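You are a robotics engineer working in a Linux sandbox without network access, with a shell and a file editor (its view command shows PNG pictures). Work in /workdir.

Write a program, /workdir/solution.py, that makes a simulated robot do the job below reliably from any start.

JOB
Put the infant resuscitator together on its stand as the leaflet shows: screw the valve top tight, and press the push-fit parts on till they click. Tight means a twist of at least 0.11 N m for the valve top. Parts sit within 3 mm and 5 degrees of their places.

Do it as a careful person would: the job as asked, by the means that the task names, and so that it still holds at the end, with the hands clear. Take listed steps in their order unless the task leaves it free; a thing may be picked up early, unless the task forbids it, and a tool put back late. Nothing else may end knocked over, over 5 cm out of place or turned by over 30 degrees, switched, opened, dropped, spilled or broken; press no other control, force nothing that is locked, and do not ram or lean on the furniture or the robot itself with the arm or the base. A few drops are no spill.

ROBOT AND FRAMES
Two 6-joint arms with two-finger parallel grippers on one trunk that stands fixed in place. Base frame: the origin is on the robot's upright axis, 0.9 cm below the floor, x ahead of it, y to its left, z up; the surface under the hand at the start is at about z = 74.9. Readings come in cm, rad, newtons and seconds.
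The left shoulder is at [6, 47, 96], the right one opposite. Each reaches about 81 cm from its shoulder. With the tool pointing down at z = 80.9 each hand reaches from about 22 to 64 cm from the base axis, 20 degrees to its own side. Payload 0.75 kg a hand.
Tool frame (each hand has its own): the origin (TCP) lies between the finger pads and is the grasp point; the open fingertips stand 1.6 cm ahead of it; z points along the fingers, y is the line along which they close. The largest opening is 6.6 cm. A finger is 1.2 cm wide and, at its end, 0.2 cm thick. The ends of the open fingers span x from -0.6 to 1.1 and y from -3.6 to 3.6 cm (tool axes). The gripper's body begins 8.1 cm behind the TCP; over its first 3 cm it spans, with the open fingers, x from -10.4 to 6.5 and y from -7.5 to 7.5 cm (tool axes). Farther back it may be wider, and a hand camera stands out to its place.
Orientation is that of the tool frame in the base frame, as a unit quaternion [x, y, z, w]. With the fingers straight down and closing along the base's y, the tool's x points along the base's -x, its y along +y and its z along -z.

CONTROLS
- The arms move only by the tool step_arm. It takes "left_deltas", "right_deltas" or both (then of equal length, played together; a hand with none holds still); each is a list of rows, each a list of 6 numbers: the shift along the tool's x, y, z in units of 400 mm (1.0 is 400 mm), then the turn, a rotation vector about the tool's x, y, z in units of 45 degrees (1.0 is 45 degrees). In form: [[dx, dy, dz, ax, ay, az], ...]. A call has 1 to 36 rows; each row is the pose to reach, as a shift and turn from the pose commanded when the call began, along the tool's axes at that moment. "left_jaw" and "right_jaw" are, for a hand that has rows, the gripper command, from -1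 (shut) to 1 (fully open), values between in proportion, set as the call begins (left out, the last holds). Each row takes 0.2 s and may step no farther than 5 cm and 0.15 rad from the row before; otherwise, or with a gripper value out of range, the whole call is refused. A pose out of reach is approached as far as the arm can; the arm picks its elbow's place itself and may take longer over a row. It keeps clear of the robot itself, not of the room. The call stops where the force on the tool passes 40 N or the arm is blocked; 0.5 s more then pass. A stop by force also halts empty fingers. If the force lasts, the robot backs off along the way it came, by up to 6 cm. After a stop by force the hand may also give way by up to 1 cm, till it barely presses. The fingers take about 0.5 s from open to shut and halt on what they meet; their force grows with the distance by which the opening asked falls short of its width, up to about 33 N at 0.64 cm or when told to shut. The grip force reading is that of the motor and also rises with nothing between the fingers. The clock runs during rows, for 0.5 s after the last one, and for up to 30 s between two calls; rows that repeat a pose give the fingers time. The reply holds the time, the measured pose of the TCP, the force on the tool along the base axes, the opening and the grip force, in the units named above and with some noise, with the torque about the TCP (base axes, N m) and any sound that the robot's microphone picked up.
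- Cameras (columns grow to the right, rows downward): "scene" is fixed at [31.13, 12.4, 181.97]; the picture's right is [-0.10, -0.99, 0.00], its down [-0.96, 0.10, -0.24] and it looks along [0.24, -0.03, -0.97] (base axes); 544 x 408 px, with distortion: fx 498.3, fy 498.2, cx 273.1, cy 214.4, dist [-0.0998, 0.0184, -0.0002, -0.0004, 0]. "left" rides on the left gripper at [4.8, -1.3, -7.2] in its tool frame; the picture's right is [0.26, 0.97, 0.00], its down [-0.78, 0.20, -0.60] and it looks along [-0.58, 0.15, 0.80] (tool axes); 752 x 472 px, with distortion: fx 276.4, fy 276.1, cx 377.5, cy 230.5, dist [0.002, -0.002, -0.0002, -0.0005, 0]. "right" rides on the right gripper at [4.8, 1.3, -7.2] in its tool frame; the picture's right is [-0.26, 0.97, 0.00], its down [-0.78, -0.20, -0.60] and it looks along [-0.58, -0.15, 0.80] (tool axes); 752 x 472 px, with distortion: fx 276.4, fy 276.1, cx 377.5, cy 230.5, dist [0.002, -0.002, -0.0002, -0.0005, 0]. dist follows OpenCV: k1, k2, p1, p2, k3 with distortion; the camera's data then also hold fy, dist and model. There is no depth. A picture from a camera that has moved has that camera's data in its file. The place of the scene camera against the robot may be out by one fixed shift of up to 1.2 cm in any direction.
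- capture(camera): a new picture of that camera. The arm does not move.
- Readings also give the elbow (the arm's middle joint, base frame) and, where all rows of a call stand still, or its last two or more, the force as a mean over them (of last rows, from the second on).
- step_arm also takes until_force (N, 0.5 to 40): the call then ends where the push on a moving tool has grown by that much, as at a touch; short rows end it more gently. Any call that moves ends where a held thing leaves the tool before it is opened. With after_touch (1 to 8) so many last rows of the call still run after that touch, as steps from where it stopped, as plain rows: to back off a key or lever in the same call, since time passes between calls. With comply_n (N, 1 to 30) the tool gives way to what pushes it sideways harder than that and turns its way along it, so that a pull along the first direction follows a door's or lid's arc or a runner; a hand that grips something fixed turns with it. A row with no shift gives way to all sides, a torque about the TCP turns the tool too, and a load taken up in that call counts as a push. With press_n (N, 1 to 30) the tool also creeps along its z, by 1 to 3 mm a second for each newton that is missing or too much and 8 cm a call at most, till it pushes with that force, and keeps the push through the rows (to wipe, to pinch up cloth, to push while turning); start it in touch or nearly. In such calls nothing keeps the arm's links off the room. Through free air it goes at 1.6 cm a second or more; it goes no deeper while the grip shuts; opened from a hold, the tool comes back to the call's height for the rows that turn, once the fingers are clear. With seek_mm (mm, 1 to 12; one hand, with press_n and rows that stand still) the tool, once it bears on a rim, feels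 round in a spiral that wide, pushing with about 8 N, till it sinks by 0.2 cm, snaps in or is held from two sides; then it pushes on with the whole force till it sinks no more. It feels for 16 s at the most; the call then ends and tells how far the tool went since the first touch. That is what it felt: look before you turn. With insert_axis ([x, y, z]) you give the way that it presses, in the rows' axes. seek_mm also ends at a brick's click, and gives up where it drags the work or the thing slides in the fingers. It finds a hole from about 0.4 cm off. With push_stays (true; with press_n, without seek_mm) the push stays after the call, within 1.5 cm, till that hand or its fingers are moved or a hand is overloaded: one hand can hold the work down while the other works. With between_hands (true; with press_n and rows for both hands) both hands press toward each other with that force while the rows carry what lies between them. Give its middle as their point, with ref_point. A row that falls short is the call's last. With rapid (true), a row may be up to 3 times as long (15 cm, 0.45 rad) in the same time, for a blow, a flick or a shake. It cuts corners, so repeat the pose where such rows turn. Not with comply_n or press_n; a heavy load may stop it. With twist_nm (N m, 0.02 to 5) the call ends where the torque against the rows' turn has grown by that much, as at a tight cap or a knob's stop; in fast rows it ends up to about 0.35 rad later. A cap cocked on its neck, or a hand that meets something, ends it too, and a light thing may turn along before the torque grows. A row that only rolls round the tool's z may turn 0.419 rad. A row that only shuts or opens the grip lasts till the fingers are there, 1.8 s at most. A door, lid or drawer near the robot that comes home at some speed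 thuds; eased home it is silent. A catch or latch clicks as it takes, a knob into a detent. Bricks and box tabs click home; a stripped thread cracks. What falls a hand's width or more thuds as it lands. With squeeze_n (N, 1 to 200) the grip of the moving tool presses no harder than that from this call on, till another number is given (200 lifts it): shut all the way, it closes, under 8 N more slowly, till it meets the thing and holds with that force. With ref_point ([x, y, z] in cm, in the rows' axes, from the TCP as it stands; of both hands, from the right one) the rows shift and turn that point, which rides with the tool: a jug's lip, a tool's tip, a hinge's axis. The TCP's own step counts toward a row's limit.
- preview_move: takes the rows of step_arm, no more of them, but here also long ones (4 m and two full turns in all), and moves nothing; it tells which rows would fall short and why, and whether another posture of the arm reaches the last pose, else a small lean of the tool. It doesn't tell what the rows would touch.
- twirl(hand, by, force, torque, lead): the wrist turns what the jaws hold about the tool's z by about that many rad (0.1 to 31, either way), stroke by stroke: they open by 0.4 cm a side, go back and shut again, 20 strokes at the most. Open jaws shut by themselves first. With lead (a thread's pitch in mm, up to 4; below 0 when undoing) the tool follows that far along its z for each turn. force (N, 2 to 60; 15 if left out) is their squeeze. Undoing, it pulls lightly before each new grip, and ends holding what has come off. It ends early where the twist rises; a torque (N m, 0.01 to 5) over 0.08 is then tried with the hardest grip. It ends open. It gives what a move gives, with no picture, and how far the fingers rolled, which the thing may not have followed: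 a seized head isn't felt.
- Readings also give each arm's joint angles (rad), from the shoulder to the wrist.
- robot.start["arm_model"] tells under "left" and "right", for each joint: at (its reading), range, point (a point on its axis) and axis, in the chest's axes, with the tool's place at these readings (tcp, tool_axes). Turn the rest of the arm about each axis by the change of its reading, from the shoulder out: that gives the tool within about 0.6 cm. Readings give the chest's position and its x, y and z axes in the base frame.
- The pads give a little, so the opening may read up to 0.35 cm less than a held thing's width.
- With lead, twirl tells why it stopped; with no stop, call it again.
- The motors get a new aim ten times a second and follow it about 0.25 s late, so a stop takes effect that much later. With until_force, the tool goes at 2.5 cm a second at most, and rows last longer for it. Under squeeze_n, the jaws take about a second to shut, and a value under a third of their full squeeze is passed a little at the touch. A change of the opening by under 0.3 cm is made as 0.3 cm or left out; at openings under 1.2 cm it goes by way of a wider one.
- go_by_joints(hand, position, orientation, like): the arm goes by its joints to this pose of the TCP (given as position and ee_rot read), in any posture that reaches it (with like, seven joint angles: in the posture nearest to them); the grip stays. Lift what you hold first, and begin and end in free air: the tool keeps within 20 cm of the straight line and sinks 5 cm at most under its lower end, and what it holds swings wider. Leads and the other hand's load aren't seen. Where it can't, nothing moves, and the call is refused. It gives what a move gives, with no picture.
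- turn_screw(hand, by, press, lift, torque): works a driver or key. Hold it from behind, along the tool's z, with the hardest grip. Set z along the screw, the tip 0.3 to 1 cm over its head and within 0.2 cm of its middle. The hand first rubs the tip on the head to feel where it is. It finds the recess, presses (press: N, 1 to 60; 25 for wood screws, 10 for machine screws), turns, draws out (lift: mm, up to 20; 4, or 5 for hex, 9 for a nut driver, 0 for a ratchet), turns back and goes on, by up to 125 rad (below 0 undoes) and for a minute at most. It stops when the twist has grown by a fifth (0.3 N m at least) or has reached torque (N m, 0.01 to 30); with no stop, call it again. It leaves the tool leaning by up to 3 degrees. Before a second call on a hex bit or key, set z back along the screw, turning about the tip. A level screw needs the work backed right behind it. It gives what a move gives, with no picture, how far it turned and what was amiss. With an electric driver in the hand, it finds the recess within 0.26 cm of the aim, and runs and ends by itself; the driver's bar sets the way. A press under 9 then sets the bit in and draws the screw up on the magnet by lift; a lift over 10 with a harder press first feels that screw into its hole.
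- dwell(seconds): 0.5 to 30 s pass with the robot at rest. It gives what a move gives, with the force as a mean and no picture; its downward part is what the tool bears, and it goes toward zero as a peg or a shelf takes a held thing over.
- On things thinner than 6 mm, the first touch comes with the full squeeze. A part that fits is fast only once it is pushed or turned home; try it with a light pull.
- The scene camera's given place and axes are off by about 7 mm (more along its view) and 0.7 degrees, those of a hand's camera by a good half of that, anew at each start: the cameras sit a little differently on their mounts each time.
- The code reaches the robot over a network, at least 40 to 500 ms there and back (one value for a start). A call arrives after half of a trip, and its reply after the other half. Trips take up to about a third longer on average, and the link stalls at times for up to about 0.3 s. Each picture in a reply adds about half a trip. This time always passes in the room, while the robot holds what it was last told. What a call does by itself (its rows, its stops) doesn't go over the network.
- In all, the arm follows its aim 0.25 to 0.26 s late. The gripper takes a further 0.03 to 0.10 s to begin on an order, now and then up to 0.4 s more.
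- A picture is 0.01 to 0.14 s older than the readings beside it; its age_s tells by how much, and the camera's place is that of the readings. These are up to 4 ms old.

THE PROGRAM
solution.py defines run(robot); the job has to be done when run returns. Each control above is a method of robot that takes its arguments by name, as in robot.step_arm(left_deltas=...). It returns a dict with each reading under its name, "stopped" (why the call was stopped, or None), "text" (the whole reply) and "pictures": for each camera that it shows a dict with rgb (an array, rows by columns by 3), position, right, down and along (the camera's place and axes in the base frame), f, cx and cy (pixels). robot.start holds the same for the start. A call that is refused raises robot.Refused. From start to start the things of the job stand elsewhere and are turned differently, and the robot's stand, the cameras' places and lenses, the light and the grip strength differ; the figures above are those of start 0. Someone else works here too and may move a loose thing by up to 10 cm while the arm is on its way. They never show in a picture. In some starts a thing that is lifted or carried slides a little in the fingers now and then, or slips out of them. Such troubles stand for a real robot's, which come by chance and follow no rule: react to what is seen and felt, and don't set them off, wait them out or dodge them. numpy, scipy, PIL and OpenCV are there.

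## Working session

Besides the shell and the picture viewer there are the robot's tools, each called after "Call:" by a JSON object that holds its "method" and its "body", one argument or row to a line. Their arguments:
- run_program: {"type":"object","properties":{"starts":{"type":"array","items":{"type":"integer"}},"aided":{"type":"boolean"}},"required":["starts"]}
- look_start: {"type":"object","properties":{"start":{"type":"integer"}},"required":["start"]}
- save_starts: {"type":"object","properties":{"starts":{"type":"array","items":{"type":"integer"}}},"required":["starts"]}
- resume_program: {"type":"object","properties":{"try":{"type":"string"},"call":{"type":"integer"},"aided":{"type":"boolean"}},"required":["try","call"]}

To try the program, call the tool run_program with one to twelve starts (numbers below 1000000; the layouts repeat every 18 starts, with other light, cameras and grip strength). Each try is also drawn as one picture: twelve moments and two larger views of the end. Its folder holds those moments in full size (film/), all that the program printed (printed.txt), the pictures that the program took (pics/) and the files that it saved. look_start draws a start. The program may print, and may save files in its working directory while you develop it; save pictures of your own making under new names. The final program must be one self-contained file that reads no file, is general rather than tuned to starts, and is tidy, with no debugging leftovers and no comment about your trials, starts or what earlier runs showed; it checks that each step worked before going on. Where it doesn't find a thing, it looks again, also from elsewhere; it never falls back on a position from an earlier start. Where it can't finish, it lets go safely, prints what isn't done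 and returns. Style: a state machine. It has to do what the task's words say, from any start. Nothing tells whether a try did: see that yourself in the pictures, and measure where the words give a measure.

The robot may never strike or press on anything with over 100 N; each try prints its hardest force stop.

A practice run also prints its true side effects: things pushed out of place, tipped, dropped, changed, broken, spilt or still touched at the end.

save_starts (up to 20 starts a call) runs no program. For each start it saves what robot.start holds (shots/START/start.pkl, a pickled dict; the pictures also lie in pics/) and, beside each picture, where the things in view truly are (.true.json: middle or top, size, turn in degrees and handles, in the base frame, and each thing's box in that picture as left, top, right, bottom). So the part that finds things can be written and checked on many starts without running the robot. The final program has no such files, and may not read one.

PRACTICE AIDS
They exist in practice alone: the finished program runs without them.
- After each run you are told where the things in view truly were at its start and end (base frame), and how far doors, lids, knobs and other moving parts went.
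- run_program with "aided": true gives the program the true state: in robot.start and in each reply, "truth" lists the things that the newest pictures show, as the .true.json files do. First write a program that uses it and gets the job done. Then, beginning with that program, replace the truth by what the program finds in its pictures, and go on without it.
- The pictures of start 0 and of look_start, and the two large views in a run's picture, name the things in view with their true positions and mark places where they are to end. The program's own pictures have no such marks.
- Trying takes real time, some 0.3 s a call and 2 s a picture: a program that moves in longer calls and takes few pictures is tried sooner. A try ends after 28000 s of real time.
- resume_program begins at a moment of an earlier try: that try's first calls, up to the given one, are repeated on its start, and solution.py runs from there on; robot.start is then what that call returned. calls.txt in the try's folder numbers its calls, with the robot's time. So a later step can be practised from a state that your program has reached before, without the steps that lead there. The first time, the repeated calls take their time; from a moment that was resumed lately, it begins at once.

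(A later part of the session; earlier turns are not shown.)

View /workdir/runs/057_start265/film.png

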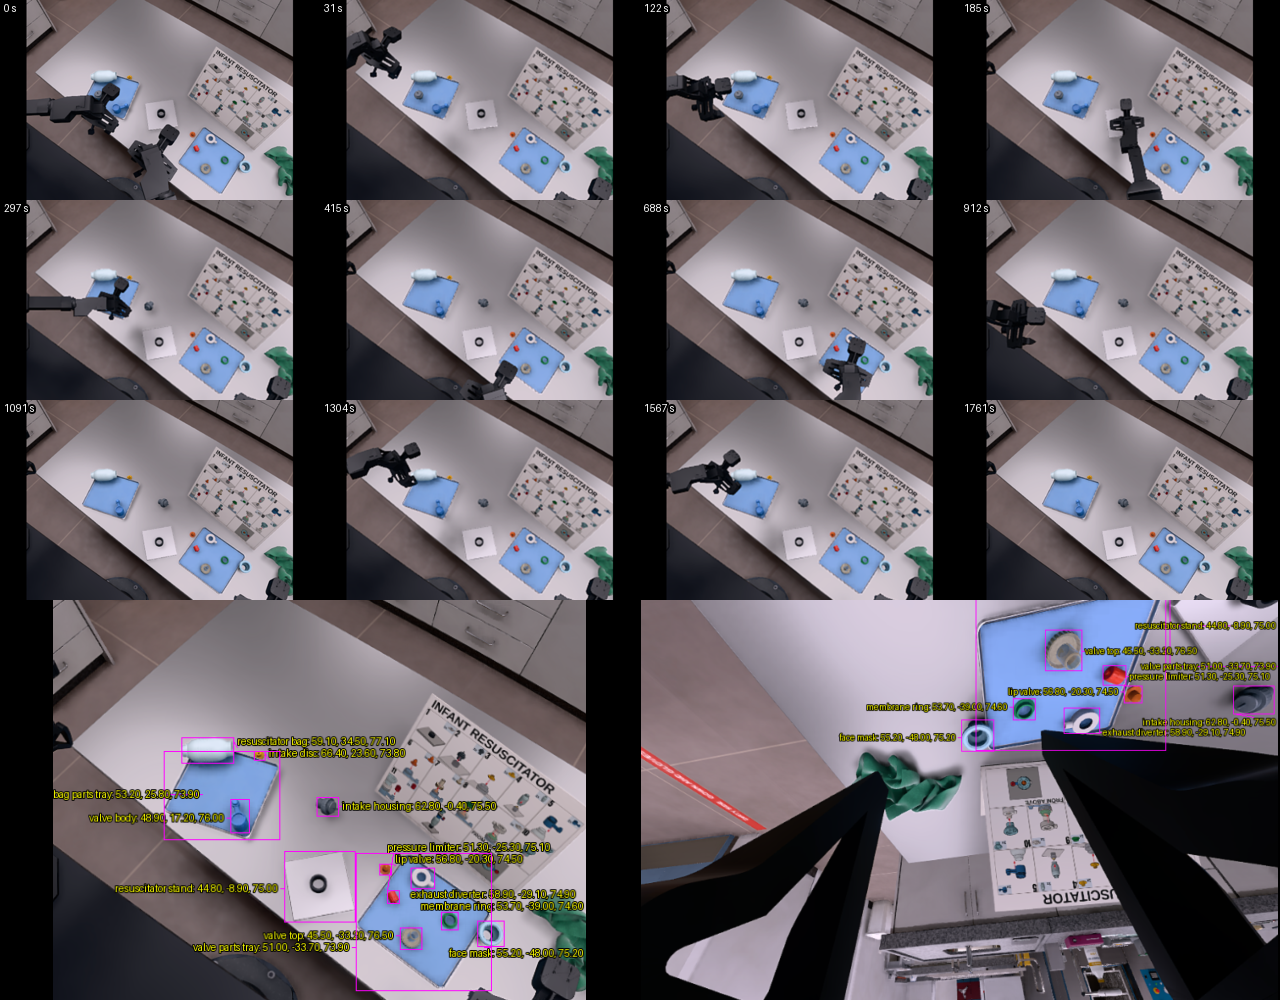

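```bash
cd /workdir && cat dev/fallen.py; echo ------; cat dev/f247.py; echo ------; cat dev/fnudge.py; echo -----; cat dev/cfg_247.py; echo ----; cat dev/harness.py
```

```text
"fallen.py N: how often a part that fell on its way to the stand can be taken again"
from sim import *
def world(i):
    G.out=[];G.pressing=None;G.notes=[];G.r=r=R();G.job=j=Job(r);w=j.world;G.state='survey'
    things,w.edge,table=pickle.load(open(f'/workdir/dev/lay/{i}.pkl','rb'));w.table.settle(None,table,0)
    for n,p in things:w.note(KINDS[n],p,.1)
    for h in j.hands:h.arm.follow([h.rest])
    if j.choose_spot()==j.pull_stand:
        s=w.things[STAND];w.note(STAND,shift(*j.spot-s.centre[:2])@s.pose,.1)
    return j,w
def mount(j):
    k=j.kind;w=j.world;w.things[k].settle(w.things[k.on],inv(w.things[k.on].pose)@j.seats()[0],0);j.to_do.pop(0)
def cases(j,rng,n):
    w=j.world;k=j.kind;c=j.part.centre;s=w.things[STAND].centre;w.forget(k)
    cloud=cKDTree(np.vstack([put(t.pose,np.vstack(t.kind.skins[:1] if t.kind is STAND else t.kind.skins[t.kind is TRAY:]))[:,:2] for t in w.everything]))
    out=[]
    while len(out)<n:
        cc=c+(s-c)*rng.uniform(0,.9)+rng.normal(0,4,3);f=rng.integers(len(k.rests));R_=k.rests[f]
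        P=shift(*cc[:2],w.floor(cc))@R_[rng.integers(len(R_))];sk=put(P,k.skin)
        if w.inland(cc)>2 and cloud.query(sk[:,:2])[0].min()>.6 and np.ptp(w.floor(sk))==0:out.append((f,P))
    return out
def can(j):
    k=j.kind;grips=[k.capsized] if k.capsized and lean(j.part.pose)>2.4 else [k.grip,*k.spares]
    return any(np.isfinite(j.plan_hold(h,g)[0]) for h in sorted(j.hands,key=lambda h:norm(j.part.centre-h.arm.shoulder)) for g in grips)
def lay(i):
    j,w=world(i);rng=np.random.default_rng(i);res=[]
    while j.to_do:
        k=j.kind
        for f,P in cases(j,rng,int(sys.argv[1])):
            w.note(k,P,.1);res.append((i,k.name,f,P,can(j),min(norm((j.part.centre-h.arm.shoulder)[:2]) for h in j.hands)))
        mount(j)
    return res
if __name__=='__main__':
    res=sum(mp.Pool(2).map(lay,range(18)),[]);pickle.dump(res,open('/tmp/fallen.pkl','wb'))
    for k in LEAFLET_ORDER:
        print(k.name,*['lean %.0f: %d/%d;'%(np.degrees(lean(k.rests[f][0])),sum(r[4] for r in res if r[1:3]==(k.name,f)),sum(1 for r in res if r[1:3]==(k.name,f))) for f in range(len(k.rests))])
    print(np.mean([r[4] for r in res]))
------
from fallen import *
j,w=world(13);print(w.things[DISC].centre,w.things[STAND].centre,[ (t.kind.name,t.centre,np.degrees(heading(t.pose))) for t in w.furniture]);mount(j)
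d=w.things[DISC].centre-[66.4,23.6,0]
R_=DISC.rests[2]
for P in R_:
    c=np.array([66.2+d[0],14.2+d[1],0]);P=shift(*c[:2],w.floor(c))@P;w.note(DISC,P,.1)
    h=j.hands[0]
    print('%4.0f'%np.degrees(azimuth(P[:3,2])),[round(j.plan_hold(h,g)[0],1) for g in (DISC.grip,Grip(0.45,1.18,2.2,give=.73),Grip(0.3,1.18,2.2,give=.73),Grip(0.08,2.8,4.0,give=2))])
------
from fallen import *
C=[(r[0],r[1],r[3]) for r in pickle.load(open('/tmp/fallen.pkl','rb')) if not r[4]]
j,w=world(13);d=w.things[DISC].centre-[66.4,23.6,0];c=np.array([66.2+d[0],14.2+d[1],0])
C+=[(13,DISC.name,shift(*c[:2],w.floor(c))@DISC.rests[2][i]) for i in (12,13,15,17)]
main.dbg=lambda *a:isinstance(a[0],str) and a[0]=='nudge' and print('    ',*a)
for i,n,P in C:
    j,w=world(i)
    while j.kind.name!=n:mount(j)
    w.note(j.kind,P,.1);G.poses={j.kind:P};print(i,n,j.part.centre,round(np.degrees(lean(P))));j.tries['make sure',len(j.to_do)]=3
    s=j.approach;L=[]
    while s and s.__name__ not in('carry','recover'):G.state=s.__name__;L.append(G.state);s=j.step(s)
    print('  ',*L,s.__name__,G.out,flush=True)
-----
"dev only: goes on from the end of unaided try 053_247 with a fresh Job"
from harness import *
import harness
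RESUME=None
def stop(job,name): return job.kind is BAG or (name=='recover' and job.tries['recover',len(job.to_do)]>7)
class Fresh:
    def __init__(s,r):
        s._r=r;s.Refused=r.Refused
        st=pickle.load(open('/workdir/shots/247/start.pkl','rb'))
        s.start=dict(st,time_s=0)
    def __getattr__(s,n):return getattr(s._r,n)
_survey=Job.survey
def survey(self):
    self.link.call('dwell',seconds=0.5);_survey(self);w=self.world;self.to_do.pop(0)
    S=self.sweep();S.find_trays()
    w.note(STAND,shift(45.3,-8.1,w.table.pose[2,3])@spin(Z,np.radians(-45)),1.0)
    w.place(HOUSING,w.things[STAND],HOUSING.seat,[.1,.1,.05,.01,.01,FIXED])
    self.calibrate();self.tries['make sure',9]=3
    return self.search
Job.survey=survey
----
"""dev wrapper: records calls, checkpoints states, logs errors against truth. Config in /workdir/dev/cfg.py"""
import main, lib, pickle, os, time, glob, traceback, importlib
from main import *
np.set_printoptions(precision=2,suppress=True,linewidth=220)
NAMES={'stand':'resuscitator stand','bag':'resuscitator bag','leaflet':'resuscitator leaflet'}
KINDS={k.name:k for k in vars(main).values() if isinstance(k,Kind)}
Kind.__reduce__=lambda s:(kind_named,(s.name,))
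def kind_named(n): return KINDS[n]
Link.__getstate__=lambda s:{k:(v if k!='reply' else {a:b for a,b in v.items() if a!='pictures'}) for k,v in s.__dict__.items() if k!='robot'}
Link.pops=0;Arm.anchored=True;Arm.gripping=False
Hand.__getstate__=lambda s:dict(s.__dict__,picture=None)
class G: truth={};f=None;rec=None;pic=0;t0=0;job=None;k=0
def log(*a): print(G.rec.n-1,*a,file=G.f,flush=True)
main.print=lambda *a:(log('PRINT',*a),print(*a))
main.dbg=lambda *a:log('   dbg',*[np.round(x,2) if isinstance(x,float) else x for x in a])
main.truth=lambda k:(lambda t:t and '%s %s yaw %d tilt %d'%(k.name,t['centre'],t['yaw'],t['tilt']))(tr(k))
def tcentre(kind,t): return np.array([{'valve body':2,'exhaust diverter':.55}.get(kind.name,0),0,t['size'][2]/2])
def tr(kind): return G.truth.get(NAMES.get(kind.name,kind.name))
def truepose(kind,t):
    R=spin(Z,np.radians(t['yaw'])+{'exhaust diverter':np.pi,'leaflet':np.pi/2}.get(kind.name,0))@spin(Y,np.radians(t['tilt']))
    return shift(*t['centre'])@R@shift(*-tcentre(kind,t))
def overlay(pic,kind,pose,screens,text,size=240):
    o=Outline(pic,kind,pose,screens,3.);cc=put(pose,kind.centre);c=pic.pixels(cc);h=max(kind.size*pic.f/max(cc[2],3)*1.15,16)
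    im,M=lib.crop((255*(pic.rgb/255)**.75).astype(np.uint8),c,h,size)
    for p,w in zip(o.pixels@M[:,:2].T+M[:,2],o.weights): cv2.circle(im,tuple(int(v) for v in np.rint(p*8)),6,(255,0,255) if w>.3 else (255,255,0),-1,cv2.LINE_AA,3)
    if pic.camera.parent: im=im[::-1,::-1].copy()
    im[:14]//=3;cv2.putText(im,text,(2,11),0,.4,(255,255,255),1,cv2.LINE_AA);return im
_pic=Link.picture
def picture(self,camera):
    o=self.robot.capture(camera=camera);self.listen(o)
    if o.get('heard'):log('  !! heard in capture',o['heard'])
    for n,t in lib.truth(o).items():
        old=G.truth.get(n);j=G.job;k=KINDS.get({v:k for k,v in NAMES.items()}.get(n,n));T=j and j.things.get(k)
        if old and norm(np.subtract(t['centre'],old['centre']))>1 and not (T and k is j.kind and T.parent is not j.world.table): log('  !! MOVED',n,old['centre'],t['centre'],t.get('tilt'))
    G.truth.update(lib.truth(o));o['pictures'][camera].update(cam=camera,n=G.rec.n-1);return o['pictures'][camera]
Link.picture=picture
_measure=World.measure
_track=main.track
def track(*a,**k): G.last=a[:5];return _track(*a,**k)
main.track=track
def measure(self,pic,thing,*a,**k):
    c0=thing.centre;fit=_measure(self,pic,thing,*a,**k);t=tr(thing.kind);P=thing.pose
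    if fit.share>0.02:
        _,shape,exp,doubt,scr=G.last
        pickle.dump(dict(n=pic.data['n'],cam=pic.data['cam'],white=pic.white,kind=thing.kind.name,squash=None if shape is thing.kind else shape.solids[0].place,exp=exp,doubt=doubt,scr=[(next((k.name for k in KINDS.values() if k.solids is s),s),e) for s,e in scr],pose=fit.pose,q=fit.quality,share=fit.share,err=t and put(P,tcentre(thing.kind,t))-t['centre'],state=G.state,held=thing.parent in self.hands,loose=thing.parent is self.table),G.seen);G.seen.flush()
        log('   see',pic.data['cam'],thing.kind.name,'q %.2f sh %.2f d %.0f'%(fit.quality,fit.share,norm(fit.pose[:3,3])),'moved',thing.centre-c0,*(('err',put(P,tcentre(thing.kind,t))-t['centre'],'tilt %.1f/%d'%(np.degrees(lean(P)),t['tilt'])) if t else ('tilt %.1f'%np.degrees(lean(P)),)))
        G.k+=1;cv2.imwrite('fits/%04d_%04d.jpg'%(G.rec.n-1,G.k),overlay(pic,thing.kind,fit.pose,self.screens(pic,thing),'%d %s %s %.2f'%(G.rec.n-1,pic.data['cam'][0],thing.kind.name,fit.quality))[...,::-1])
    return fit
World.measure=measure
_call=Link.call
def call(self,name,**kw):
    o=_call(self,name,**kw)
    x=[l for l in o['text'].split('\n') if not l.startswith(('left_','right_','chest','time','right joints','left joints','stops so'))]
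    if x:log('  !!',x)
    return o
Link.call=call
_jaw=Arm.set_jaw
def set_jaw(self,*a,**k):
    _jaw(self,*a,**k);log('   jaw',self.side,a,'gap',self.gap,'force',self.grip_force)
Arm.set_jaw=set_jaw
_follow=Arm.follow
def follow(self,path,pace=1.,free=True,**k):
    q=self.q.copy();_follow(self,path,pace,free,**k)
    if free: print(self.side=='left' and 1 or 0,*q,*path[-1],*self.aim,*self.q,*self.urge,file=open('moves.txt','a'))
Arm.follow=follow
_line=Hand.line
def line(self,pose,*a,**k):
    r=_line(self,pose,*a,**k);log('   line',self.side,'miss',put(self.pose,TIP)-put(pose,TIP),'q',self.q,'dq',np.round(1000*(self.q-self.arm.ik(pose,self.q)),1),'lean %.0f'%np.degrees(np.pi-lean(pose)));return r
Hand.line=line
_step=Job.step
def step(self,state):
    n=G.rec.n-1;G.state=name=state.__name__
    log('STATE',name,self.kind.name if self.to_do else '','t %.0f cpu %.0f'%(self.link.reply['time_s'],time.process_time()-G.t0))
    pickle.dump((self,name,G.truth),open('ck/%04d_%s.pkl'%(n,name),'wb'))
    if G.cfg.stop(self,name): return None
    return _step(self,state)
Job.step=step
_note=World.note
def note(self,kind,pose,spread):
    new=kind not in self.things;T=_note(self,kind,pose,spread);t=tr(kind)
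    if new: log('   found',kind.name,T.centre,'tilt %.0f'%np.degrees(lean(pose)),*(('true',t['centre'],t['tilt']) if t else ()))
    return T
World.note=note
def run(robot,resume=None,rec=None):
    import cfg;G.cfg=cfg;G.t0=time.process_time()
    for d in('fits','ck'):os.makedirs(d,exist_ok=True)
    G.f=open('log.txt','w');G.seen=open('seen.pkl','wb');G.rec=robot=rec or lib.Rec(robot)
    try:
        if resume or robot.start['time_s']>0:
            r,n,*nm=resume or cfg.RESUME
            job,name,G.truth=pickle.load(open(sorted(glob.glob(f'/workdir/runs/{r}*/ck/{n:04d}_{nm[0] if nm else ""}*.pkl'),key=os.path.getmtime)[0],'rb'));job.link.robot=robot;robot.n=n+1;G.job=job
            job.run(getattr(job,getattr(cfg,'STATE',None) or name))
        else:
            G.truth=lib.truth(robot.start);G.job=job=Job(robot);job.run(job.survey)
    except Exception:
        log(traceback.format_exc());print(traceback.format_exc()[-150:])
    log('END cpu %.0f'%(time.process_time()-G.t0))
```

```bash
cd /workdir && cat src/f_world.py
```

```text
# ---------------------------------------------------------------------------------------------
# The robot's picture of its surroundings
# ---------------------------------------------------------------------------------------------

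FIXED = 1e-3
GRIPPER_BODY = [block((-2.7, 2.7), (-7.5, 7.5), (-12.5, -8.5), 0.2), block((-12, -3), (-2.6, 2.6), (-15, -10), 0.2),
                block((-3, 3), (-3.5, 3.5), (-22, -12.5), 0.2)]
UPPER_ARM, FOREARM = [block((-8, 3), (-4, 4), (0, 33))], [block((-3, 32), (-4, 4), (-3.5, 3.5))]
AROUND = unit([v for v in itertools.product((-1, 0, 1), repeat=3) if any(v)])


@functools.lru_cache(64)
def fingers(gap, margin):
    return [finger_piece(FINGER[a:b], gap, side, margin) for side in (-1, 1) for a, b in ((0, 2), (1, 5), (4, 6))]


class Fingertip(Hull):
    """The end of a finger; only its silhouette short of the cut is a true edge."""

    def edges(self, eye, step):
        points, ways, rim = super().edges(eye, step)
        keep = rim & (points[:, 2] > FINGER[1][0] + 0.1)
        return points[keep], ways[keep], rim[keep]


class World:
    """The table, the things on it and the hands, as far as the pictures have shown them."""

    def __init__(self, link):
        self.link, self.estimate = link, Estimate()
        self.hands = [Hand(self, arm) for arm in link.arms]
        pictures = link.reply["pictures"]
        overhead = camera_pose(pictures["scene"])
        self.cameras = {"scene": Thing(self.estimate, None, None, overhead, [1.0] * 3 + [0.01] * 3)}
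        for hand in self.hands:
            mount = inv(hand.arm.fk(hand.arm.q)) @ camera_pose(pictures[hand.side])
            self.cameras[hand.side] = Thing(self.estimate, None, hand, mount, [0.35, 0.3, 0.45] + [0.004] * 3)
        self.whites = {name: white_of(pictures[name]["rgb"]) for name in self.cameras}
        self.table = Thing(self.estimate, None, None, shift(z=74.0), [FIXED, FIXED, 1.2, 5e-4, 5e-4, 1e-4])
        self.things, self.furniture = {}, []
        self.false_leads = collections.defaultdict(list)     # where a close look did not bear a kind out
        self.edge = np.eye(4)   # a frame on the table's front edge, with x pointing inward
        self.whim = 0           # how much chance has a say in plans, so that one that failed is not just repeated
        self.dice = np.random.default_rng(0)

    @property
    def everything(self):
        return [*self.things.values(), *self.furniture]

    def near(self, point, distance, *but):
        return [thing for thing in self.things.values() if thing not in but and norm(thing.centre - point) < distance]

    def inland(self, spots):
        """How far places are from the table's front edge."""
        return (spots[..., :2] - self.edge[:2, 3]) @ self.edge[:2, 0]

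    def floor(self, spots):
        """The height of the table, a tray or the stand's plate at these places."""
        height = np.zeros(np.shape(spots)[:-1])
        for thing in self.everything:
            if thing.kind in (TRAY, STAND):
                *half, top = thing.kind.solids[thing.kind is STAND].corners.max(0)
                on_it = (np.abs((spots[..., :2] - thing.pose[:2, 3]) @ thing.pose[:2, :2]) < half).all(-1)
                height = np.where(on_it, top, height)
        return self.table.pose[2, 3] + height

    def footprints(self, part):
        """Points of the table that are taken up by the trays' sides and all things but this part."""
        return np.vstack([put(thing.pose, np.vstack(thing.kind.skins[thing.kind is TRAY:]))[:, :2]
                          for thing in self.everything if thing is not part])

    def elbow_room(self, part, spots):
        """How much room there would be round a part's middle at these places."""
        return np.minimum(cKDTree(self.footprints(part)).query(spots[..., :2])[0], self.inland(spots) - 4)

    def free_spots(self, hand, part):
        """Places to set a part down, the handiest first."""
        spots = np.stack(grid(np.arange(20.0, 70, 3), np.arange(-60.0, 61, 3)), 1)
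        spots = np.c_[spots, self.floor(spots)]
        cramped = (part.kind.size + 3 - self.elbow_room(part, spots)).clip(0)
        reach = norm((spots - hand.arm.shoulder)[:, :2], axis=1)
        cost = (np.abs(reach - 52) + 0.2 * norm(spots - hand.pose[:3, 3], axis=1)
                + 10 * cramped - 10 * (spots[:, 2] - self.table.pose[2, 3]))
        return spots[cost.argsort()]

    def look(self, camera):
        self.estimate.tidy()
        for hand in self.hands:
            hand.renew_play()
        picture = Picture(self.link.picture(camera), self.cameras[camera], self.whites[camera])
        for hand in self.hands:
            links = np.linalg.inv(hand.arm.links(hand.q)) @ picture.pose
            if hand.side == camera:
                picture.arms.append((fingers(hand.arm.gap, 0.09), links[6]))
            else:
                picture.arms += [(fingers(hand.arm.gap, 0.2) + GRIPPER_BODY, links[6]),
                                 (UPPER_ARM, links[1]), (FOREARM, links[2])]
        return picture

    def screens(self, picture, but=None):
        """All that may hide a thing in this picture."""
        eye = picture.pose
        return picture.arms + [(thing.kind.solids, inv(thing.pose) @ eye) for thing in self.everything
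                               if thing is not but and thing.kind is not TRAY]

    def expect(self, picture, thing):
        """A thing's pose in a picture's camera frame, and the covariance of that."""
        pose, rates = self.estimate.relative(picture.chain, thing.chain())
        return pose, rates @ self.estimate.covariance @ rates.T + np.diag([0.03 ** 2] * 3 + [0.002 ** 2] * 3)

    def measure(self, picture, thing, strict=False):
        """Fits a thing to a picture; if it is there, the estimate takes that in."""
        shape = thing.kind
        if thing.parent in self.hands and shape.grip.give > 0.2:
            arm = thing.parent.arm
            shape = shape.squashed(thing.pose_on(thing.parent)[1, :3], arm.gap + 0.003 * arm.grip_force)
        (pose, doubt), screens = self.expect(picture, thing), self.screens(picture, thing)
        fit = track(picture, shape, pose, doubt, screens)
        may_have_turned = shape is BODY and thing.parent is self.things.get(BAG)
        if may_have_turned and fit.share > 0.2 and fit.quality < 0.55:
            turned = track(picture, shape, pose, doubt + np.diag([0, 0, 0, 0, 0, 0.2 ** 2]), screens)
            if turned.quality > max(fit.quality + 0.2, 0.6) and turned.share > 0.2:
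                thing.loosen([0.02, 0.02, 0.02, 0.005, 0.005, 0.2])
                fit = turned
        if fit.quality > 0.58 and fit.share > 0.7 if strict else fit.seen:
            self.estimate.add(as_sighting(fit, picture, shape, thing.chain()))
        return fit

    def measure_above(self, picture, part):
        """Looks for a part that may have stuck on the way down to its seat; tells if it is there."""
        pose, doubt = self.expect(picture, part)
        screens = self.screens(picture, part)
        quality, rise = max((track(picture, part.kind, pose @ shift(z=rise), doubt, screens).quality, rise)
                            for rise in np.arange(0.5, part.kind.entry + 0.7, 0.5))
        if quality > 0.55:
            part.settle(part.parent, part.pose_on(part.parent) @ shift(z=rise), [0.2, 0.2, 0.3, 0.1, 0.1, 0.1])
        return quality > 0.55 and self.measure(picture, part).seen

    def mind_knob(self, picture, part):
        """The limiter's ends have much the same edges, so the knob's colour decides; tells if they were mixed up."""
        if part.kind is not LIMITER:
            return False
        pose, screens = inv(picture.pose) @ part.pose, self.screens(picture, part)
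        votes = []
        for this, that in itertools.permutations([pose, pose @ END_FOR_END]):
            points = put(this, LIMITER_KNOB)
            stands_out = picture.shows(points, screens) & picture.shows(3 * points, [(LIMITER.solids, inv(that))])
            red = likeness(picture.tints(picture.pixels(points)[None]), LIMITER.colour)
            votes.append(np.mean(stands_out * (red - 0.5)))
        mixed_up = votes[1] > votes[0] + 0.1
        if mixed_up:
            part.settle(part.parent, part.pose_on(part.parent) @ END_FOR_END, [0.1, 0.1, 0.1, 0.05, 0.05, FIXED])
        dbg('knob', *votes)
        return mixed_up

    def mind_hollow(self, picture, part):
        """The diverter has the same outline either way up; if it is darker inside its rim, it lies upside down."""
        if part.kind is not DIVERTER or abs(part.pose[2, 2]) < 0.85:
            return
        upright = part.pose[2, 2] > 0
        circles = np.multiply.outer([2.1, 1.7], spin(Z, YAWS)[:, :3, 0]) + 1.6 * upright * UP
        rim, inside = picture.colours(picture.pixels(put(inv(picture.pose) @ part.pose, circles))).mean(2) + 5
        dbg('hollow', np.median(rim / inside))
        if (np.median(rim / inside) > 1.2) == upright:
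            self.note(DIVERTER, part.pose @ shift(z=1.6) @ spin(X, np.pi), 0.2)

    def mind_spout(self, pictures, part):
        """Only its small spout shows how the diverter is turned, so that is judged from these pictures together."""
        if part.kind is not DIVERTER:
            return
        turns = np.radians(np.arange(-40, 41))
        score = sum(on_edges(picture, DIVERTER, inv(picture.pose) @ part.pose @ spin(Z, turns),
                             self.screens(picture, part), 2.0) for picture in pictures)
        turn = turns[(np.convolve(score - score.min(), [0.25, 0.5, 0.25], "same") - 25 * turns ** 2).argmax()]
        dbg('spout', np.degrees(turn), score[20:61:4] - score.max())
        if abs(turn) > 0.03:
            part.settle(part.parent, part.pose_on(part.parent) @ spin(Z, turn), [0.03] * 3 + [0.01] * 3)

    def measure_fingers(self, picture, hand):
        """Finds how a hand's camera sits, from the open fingers in its picture."""
        tips = Kind("fingers", [Fingertip(finger_piece(FINGER[:2], hand.arm.gap, side).corners) for side in (-1, 1)])
        expected, doubt = self.expect(picture, hand)
        outline = Outline(picture, tips, expected, spacing=6.0)
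        shifts = np.stack(grid(*[np.arange(-1.3, 1.31, 0.1)] * 3), 1)
        pixels = picture.pixels(put(expected, outline.points + shifts[:, None]))
        light, dark = (np.log(picture.colours(pixels + k * outline.normals).mean(2).clip(0) + 20) for k in (3, -3))
        start = expected @ shift(*shifts[np.sqrt(np.abs(light - dark)).mean(1).argmax()])
        fit = snap(picture, tips, start, expected, doubt, (), (4.0, 2.5, 1.5, 1.0, 0.7))
        if fit.quality > 0.7:
            self.estimate.add(as_sighting(fit, picture, tips, hand.chain()))
        return fit.quality > 0.7

    def let_fall(self, part):
        """Notes that a part which was let go just above the ground now rests on it."""
        rests, spot = np.concatenate(part.kind.rests), part.centre
        axes = slice(2 if part.kind.round else 0, 3)
        nearest = rests[(rests * part.pose)[:, :3, axes].sum((1, 2)).argmax()]
        self.note(part.kind, shift(*spot[:2], self.floor(spot)) @ nearest, 0.5)

    def note(self, kind, pose, spread):
        """Notes that a thing rests on the table or in a tray, about so near this pose in the base frame."""
        upright = abs(pose[2, 2]) > 0.99
        spread = [spread, spread, 0.03 if upright else 0.1, 0.002, 0.002, FIXED if kind.round and upright else 0.15]
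        pose = inv(self.table.pose) @ pose
        if kind in (TRAY, LEAFLET):
            self.furniture.append(Thing(self.estimate, kind, self.table, pose, spread))
            return self.furniture[-1]
        return self.place(kind, self.table, pose, spread)

    def place(self, kind, parent, pose, spread):
        if kind in self.things:
            self.things[kind].settle(parent, pose, spread)
        else:
            self.things[kind] = Thing(self.estimate, kind, parent, pose, spread)
        return self.things[kind]

    def forget(self, *kinds):
        for thing in self.everything:
            if thing.kind in kinds:
                del self.estimate.current[thing]
                self.things.pop(thing.kind, None)
        self.furniture = [thing for thing in self.furniture if thing.kind not in kinds]


class Space:
    """What one hand has to keep clear of at this moment."""

    def __init__(self, hand, ignore=(), also=(), bare=None):
        world = hand.world
        self.hand, self.world = hand, world
        things = [thing for thing in world.everything if thing not in ignore]
        self.load = [put(thing.pose_on(hand), thing.kind.skin[::9]) for thing in things if thing.parent is hand]
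        cloud = [put(thing.pose, thing.kind.skin) for thing in things if thing.parent is not hand]
        cloud += [put(bare.pose, skin) for skin in bare.kind.skins[1:]] if bare else []
        for q, gap in [(hand.other.q, hand.other.arm.gap), *also]:
            centres, radii = hand.other.balls(q, gap)
            cloud.append((centres[:, None] + 1.45 * radii[:, None, None] * AROUND).reshape(-1, 3))
        self.cloud = cKDTree(np.vstack(cloud))

    def clearance(self, q, gap):
        centres, radii = self.hand.balls(q, gap, self.load)
        from_things = self.cloud.query(centres, distance_upper_bound=8)[0]
        from_trunk = np.maximum(centres[..., 0] - 17, centres[..., 2] - 85)
        from_floor = centres[..., 2] - self.world.floor(centres)
        return (np.min([from_things, from_trunk, from_floor], 0) - radii).min(-1)

    def cost(self, q, gap):
        """How awkward postures are; infinite for those out of reach or in collision."""
        room = self.hand.room(q)
        able = room.min(-1) > 0
        clear = np.full(able.shape, -1.0)
        clear[able] = self.clearance(q[able], gap)
        cost = (np.exp(-room.clip(0) / 0.25).sum(-1) + np.exp(-np.abs(q[..., 4]) / 0.25) + np.exp(-clear.clip(0) / 0.5)
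                + 0.15 * np.abs(np.sin(q[..., 3])) + 0.03 * np.abs(q[..., 5]) + 0.05 * np.abs(q[..., 3]))
        return np.where(clear > 0, cost, np.inf)

    def postures(self, poses, gap, *on_the_way):
        """For each tool pose the better posture and its cost: the worst of it and of the poses on the way to it."""
        best, least = 0.0, np.full(len(poses), np.inf)
        for wrist in ([0, 0, 0, 0, 900, 0], [0, 0, 0, 0, -900, 0]):
            q = self.hand.arm.ik(poses, np.array(wrist))
            cost = np.where(np.abs(q[:, 3]) < 2.0, 0.0, np.inf)
            for others in (poses, *on_the_way):
                left = np.isfinite(cost)
                there = self.hand.arm.ik(others[left], q[left])
                swing = np.abs(there - q[left]).max(1)
                cost[left] = np.maximum(cost[left], self.cost(there, gap) + swing ** 2)
            best, least = np.where((cost < least)[:, None], q, best), np.minimum(cost, least)
        return best, least - 0.1 * self.world.whim * self.world.dice.gumbel(size=len(least))

    def from_above(self, poses, gap, rise):
        return self.postures(poses, gap, raised(poses, rise), raised(poses, rise / 2.5))


class Hand(Tool):
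    """Moves a tool to true poses, clear of what is known to be around."""

    def __init__(self, world, arm):
        super().__init__(world.estimate, arm)
        self.world, self.side, self.picture = world, arm.side, None
        self.outward = 1 if arm.side == "left" else -1
        self.rest = np.array([0.0, -0.35, 1.95, 0.0, 1.3, 0.0])

    @property
    def other(self):
        return next(hand for hand in self.world.hands if hand is not self)

    def look(self):
        self.picture = self.world.look(self.side)
        return self.picture

    def room(self, q):
        """How far each joint is from the end of its range."""
        return np.minimum(q - self.offsets.value - self.arm.low, self.arm.high - q + self.offsets.value)

    def balls(self, q, gap, load=()):
        """Centres and radii of balls that cover the forearm, the gripper and its load, with a margin."""
        cuts = np.array(FINGER)[::-1]
        balls = [(x, y, -10.4, 3.0) for x in (-1, 1) for y in (-6, -3, 0, 3, 6)]
        balls += [(-5, 0, -12.5, 3.5), (-8.5, 0, -12.3, 4.6), (5.3, -1.4 * self.outward, -7.8, 2.2)]
        balls += [(0, 0, z, 4.8) for z in (-14, -17, -20)]
        for z in (1.35, 0.7, -0.2, -1.3, -2.7, -4.6, -6.8):
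            x0, x1, inner, _, outer = (np.interp(z, cuts[:, 0], column) for column in cuts.T[1:])
            r = max((outer - inner) / 2, 0.22)
            balls += [(x, side * (gap + inner + outer) / 2, z, r + 0.08 * (1.6 - z))
                      for x in np.linspace(x0 + r, x1 - r, 3) for side in (-1, 1)]
        balls = np.array(balls + [(*point, 0.4) for points in load for point in points])
        links = self.arm.links(q)
        forearm = np.outer(np.linspace(0, 25, 6), [1, 0, 0])
        centres = [points @ np.swapaxes(link[..., :3, :3], -1, -2) + link[..., None, :3, 3]
                   for points, link in ((balls[:, :3], links[6]), (forearm, links[2]))]
        return np.concatenate(centres, -2), np.r_[balls[:, 3], np.full(len(forearm), 5.5)]

    def ways(self, start, goal, detours):
        """Ways between two postures, the shortest first: straight, over the top, and by some random detours."""
        ends = []
        for q in (start, goal):
            inward = -spin(Z, q[0])[:3, 0]
            vias = [self.arm.ik(shift(*up * UP + back * inward) @ self.arm.fk(q), q)
                    for up, back in ((5, 2), (12, 6), (3, 12), (22, 14))]
            vias += list(q + self.world.dice.normal(0, 7 / LEVERS, (detours, 6)))
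            ends.append([[]] + [[via] for via in vias if self.room(via).min() > 0])
        folded = [np.r_[q[0], self.rest[1:]] for q in (start, goal)]
        ways = [np.array([start, *a, *middle, *b, goal]) for a in ends[0] for b in ends[1] for middle in ([], folded)]
        return sorted(ways, key=lambda way: (np.abs(np.diff(way, axis=0)) @ LEVERS).sum())

    def travel(self, goal, jaw=None):
        """Goes to a posture by the shortest way that is clear."""
        if not self.arm.anchored:
            self.arm.anchor()
        space = Space(self)
        gaps = {self.arm.gap, self.arm.gap if jaw is None else jaw}
        for wanted, detours in ((1.5, 0), (0.8, 0), (0.8, 15), (0.3, 15)):
            for way in self.ways(self.q, goal, detours):
                along = np.r_[0, (np.abs(np.diff(way, axis=0)) @ LEVERS).cumsum()]
                at = np.linspace(0, along[-1], int(along[-1] / 2) + 2)
                path = np.stack([np.interp(at, along, joint) for joint in way.T], 1)
                clear = np.min([space.clearance(path, gap) for gap in gaps], 0)
                needed = np.minimum(np.minimum(clear[0] + 0.03 * at, clear[-1] + 0.03 * at[::-1]) - 0.15, wanted)
                if (clear >= needed).all():
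                    dbg('way', wanted, detours) if wanted < 1 else 0
                    return self.arm.follow([self.as_read(q) for q in way[1:]], jaw=jaw)
        raise Trouble(f"no clear way for the {self.side} arm")

    def park(self):
        if np.abs(self.q - self.rest).max() > 0.1:
            self.travel(self.rest)

    def line(self, pose, pace=0.3, **options):
        """Goes straight to a pose."""
        q, start = self.q, self.pose
        step = between(start, pose)
        path = []
        for share in np.linspace(0, 1, int(norm(step * np.repeat([0.7, 10], 3))) + 2)[1:]:
            q = self.arm.ik(start @ change(share * step), q)
            if (self.room(q) < -np.array([0.04, 0.04, 0.12, 0.04, 0.04, 0.04])).any():
                raise Trouble(f"out of the {self.side} arm's reach")
            path.append(self.as_read(q))
        self.arm.follow(path, pace, **options)

    def withdraw(self):
        """Draws the open fingers off what they are round, by the easiest way that does not brush it."""
        angle = np.radians(np.arange(-90, 91, 15))
        far = np.array([[1.5], [3.0], [4.5]])
        poses = self.pose @ shift(far * np.sin(angle), 0, -far * np.cos(angle))
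        q = self.arm.ik(poses, self.q)
        room, clear = self.room(q).min(-1), Space(self).clearance(q, self.arm.gap)
        cost = np.exp(-room / 0.05) + np.exp(-clear / 0.3) + ((q - self.q) ** 2).max(-1)
        self.line(poses[-1, (cost.sum(0) + 0.5 * angle ** 2 - 0.15 * poses[-1, :, 2, 3]).argmin()])

    def correct(self, pose, point=TIP, tolerance=0.08, free=True):
        """Brings a point of the tool right above or below its place in a pose, mostly by the wrist."""
        ease, behind = np.array([0.7, 0.3, 0.6, 4.0, 4.0, 0.0]), np.zeros(6)
        for _ in range(4):
            at = put(self.pose, point)
            miss = (put(pose, point) - at)[:2]
            if norm(miss) < tolerance:
                break
            rates = self.arm.rates(self.q, at)[:2] * ease
            q = self.arm.q + ease * (rates.T @ np.linalg.solve(rates @ rates.T + 50 * np.eye(2), miss))
            self.arm.follow([q + behind], 0.15, free)
            behind += 0.0 if free else 0.3 * (q - self.arm.q)

    def above(self, pose, point=TIP):
        """How far a point of the tool is above its place in a pose."""
        return put(self.pose, point)[2] - put(pose, point)[2]

    def arrive(self, pose, point=TIP, tolerance=0.35):
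        """Goes to a pose close by, in as many steps as it takes; tells if a point of the tool has got there."""
        for count, short in enumerate((0.1, 0, 0, 0, 0)):
            self.line(shift(z=short) @ pose, 0.15)
            if self.above(pose, point) < 0.4:
                self.correct(pose, point)
            elif count >= 2:
                break
            if abs(self.above(pose, point)) < 0.14:
                break
        return abs(self.above(pose, point)) < tolerance

    def press(self, pose, point, most):
        """Pushes down toward a pose, ever harder, until something clicks."""
        clicks = self.arm.link.clicks
        for force in [4, *np.arange(4, most, 3), most]:
            above = self.above(pose, point)
            if self.arm.link.clicks > clicks or above < -0.6:
                break
            if self.arm.drive([self.bearing(shift(z=above) @ pose, -force * UP, point)] * 3):
                break
        dbg('press', force, put(self.pose, point) - put(pose, point), self.arm.link.reply[self.side + '_ft_force'])

    def bearing(self, pose, force, point=TIP):
        """Where to aim the motors so that the tool stands at a pose and pushes with a force at a point of it."""
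        q = self.as_read(self.arm.ik(pose, self.q))
        load = force @ self.arm.rates(q, put(self.arm.fk(q), point))[:3]
        return q + self.arm.sag(q) + self.arm.urge * self.arm.friction + load / STIFFNESS

    def touch(self, grip):
        """Shuts the fingers gently; in a pinch they first come near the wall, so as not to fling the part."""
        if grip.off:
            self.arm.set_jaw(grip.width + 0.05)
        self.arm.set_jaw(0, GENTLY)

    def relax(self):
        """Stops pushing, without moving."""
        self.arm.urge = np.zeros(6)
        self.arm.glide(self.bearing(self.pose, -1.5 * UP))

    def get_clear(self):
        """Lets go of whatever is between the fingers and goes to rest."""
        if Space(self).clearance(self.q, self.arm.gap) < 2:
            if self.arm.gripping:
                self.arm.set_jaw(min(self.arm.gap + 1.5, OPEN))
            self.withdraw()
        self.park()

    def broadside(self, point, way):
        """How far round from the arm's line something at this place that points this way is seen from the side."""
        return wrap(2 * (azimuth(way) - azimuth(point - self.arm.shoulder)) + np.pi) / 2

    def view(self, point, distance=18.0, elevation=0.9, bearing=0.0, also=()):
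        """Points the camera at a place: from about that far and high, and that much round from the arm's line."""
        camera = self.world.cameras[self.side].pose_on(self)[:3, 3]
        far, high, round_by, ahead = grid([0, 3, 6, 10, 16, 24], [-0.45, -0.3, -0.15, 0, 0.15, 0.3],
                                          [-0.6, -0.3, 0, 0.3, 0.6], [0.25, 0.6, 0.85])
        ray = unit(np.stack([-np.sin(ahead), np.full(len(far), 0.15 * self.outward), np.cos(ahead)], 1))
        x, y, _ = point - self.arm.shoulder
        poses = (shift(*point) @ pointing(np.arctan2(y, x) + bearing + round_by, np.pi / 2 - elevation - high - ahead)
                 @ shift(*-(camera + ray * (distance + far)[:, None]).T))
        q, cost = Space(self, also=also).postures(poses, OPEN, shift(z=-1.5) @ poses)
        cost += 0.07 * far + 4 * high ** 2 + 0.8 * round_by ** 2
        if np.isinf(cost.min()):
            raise Trouble(f"the {self.side} camera cannot be brought to see {np.round(point)}")
        self.travel(q[cost.argmin()], jaw=OPEN)
```

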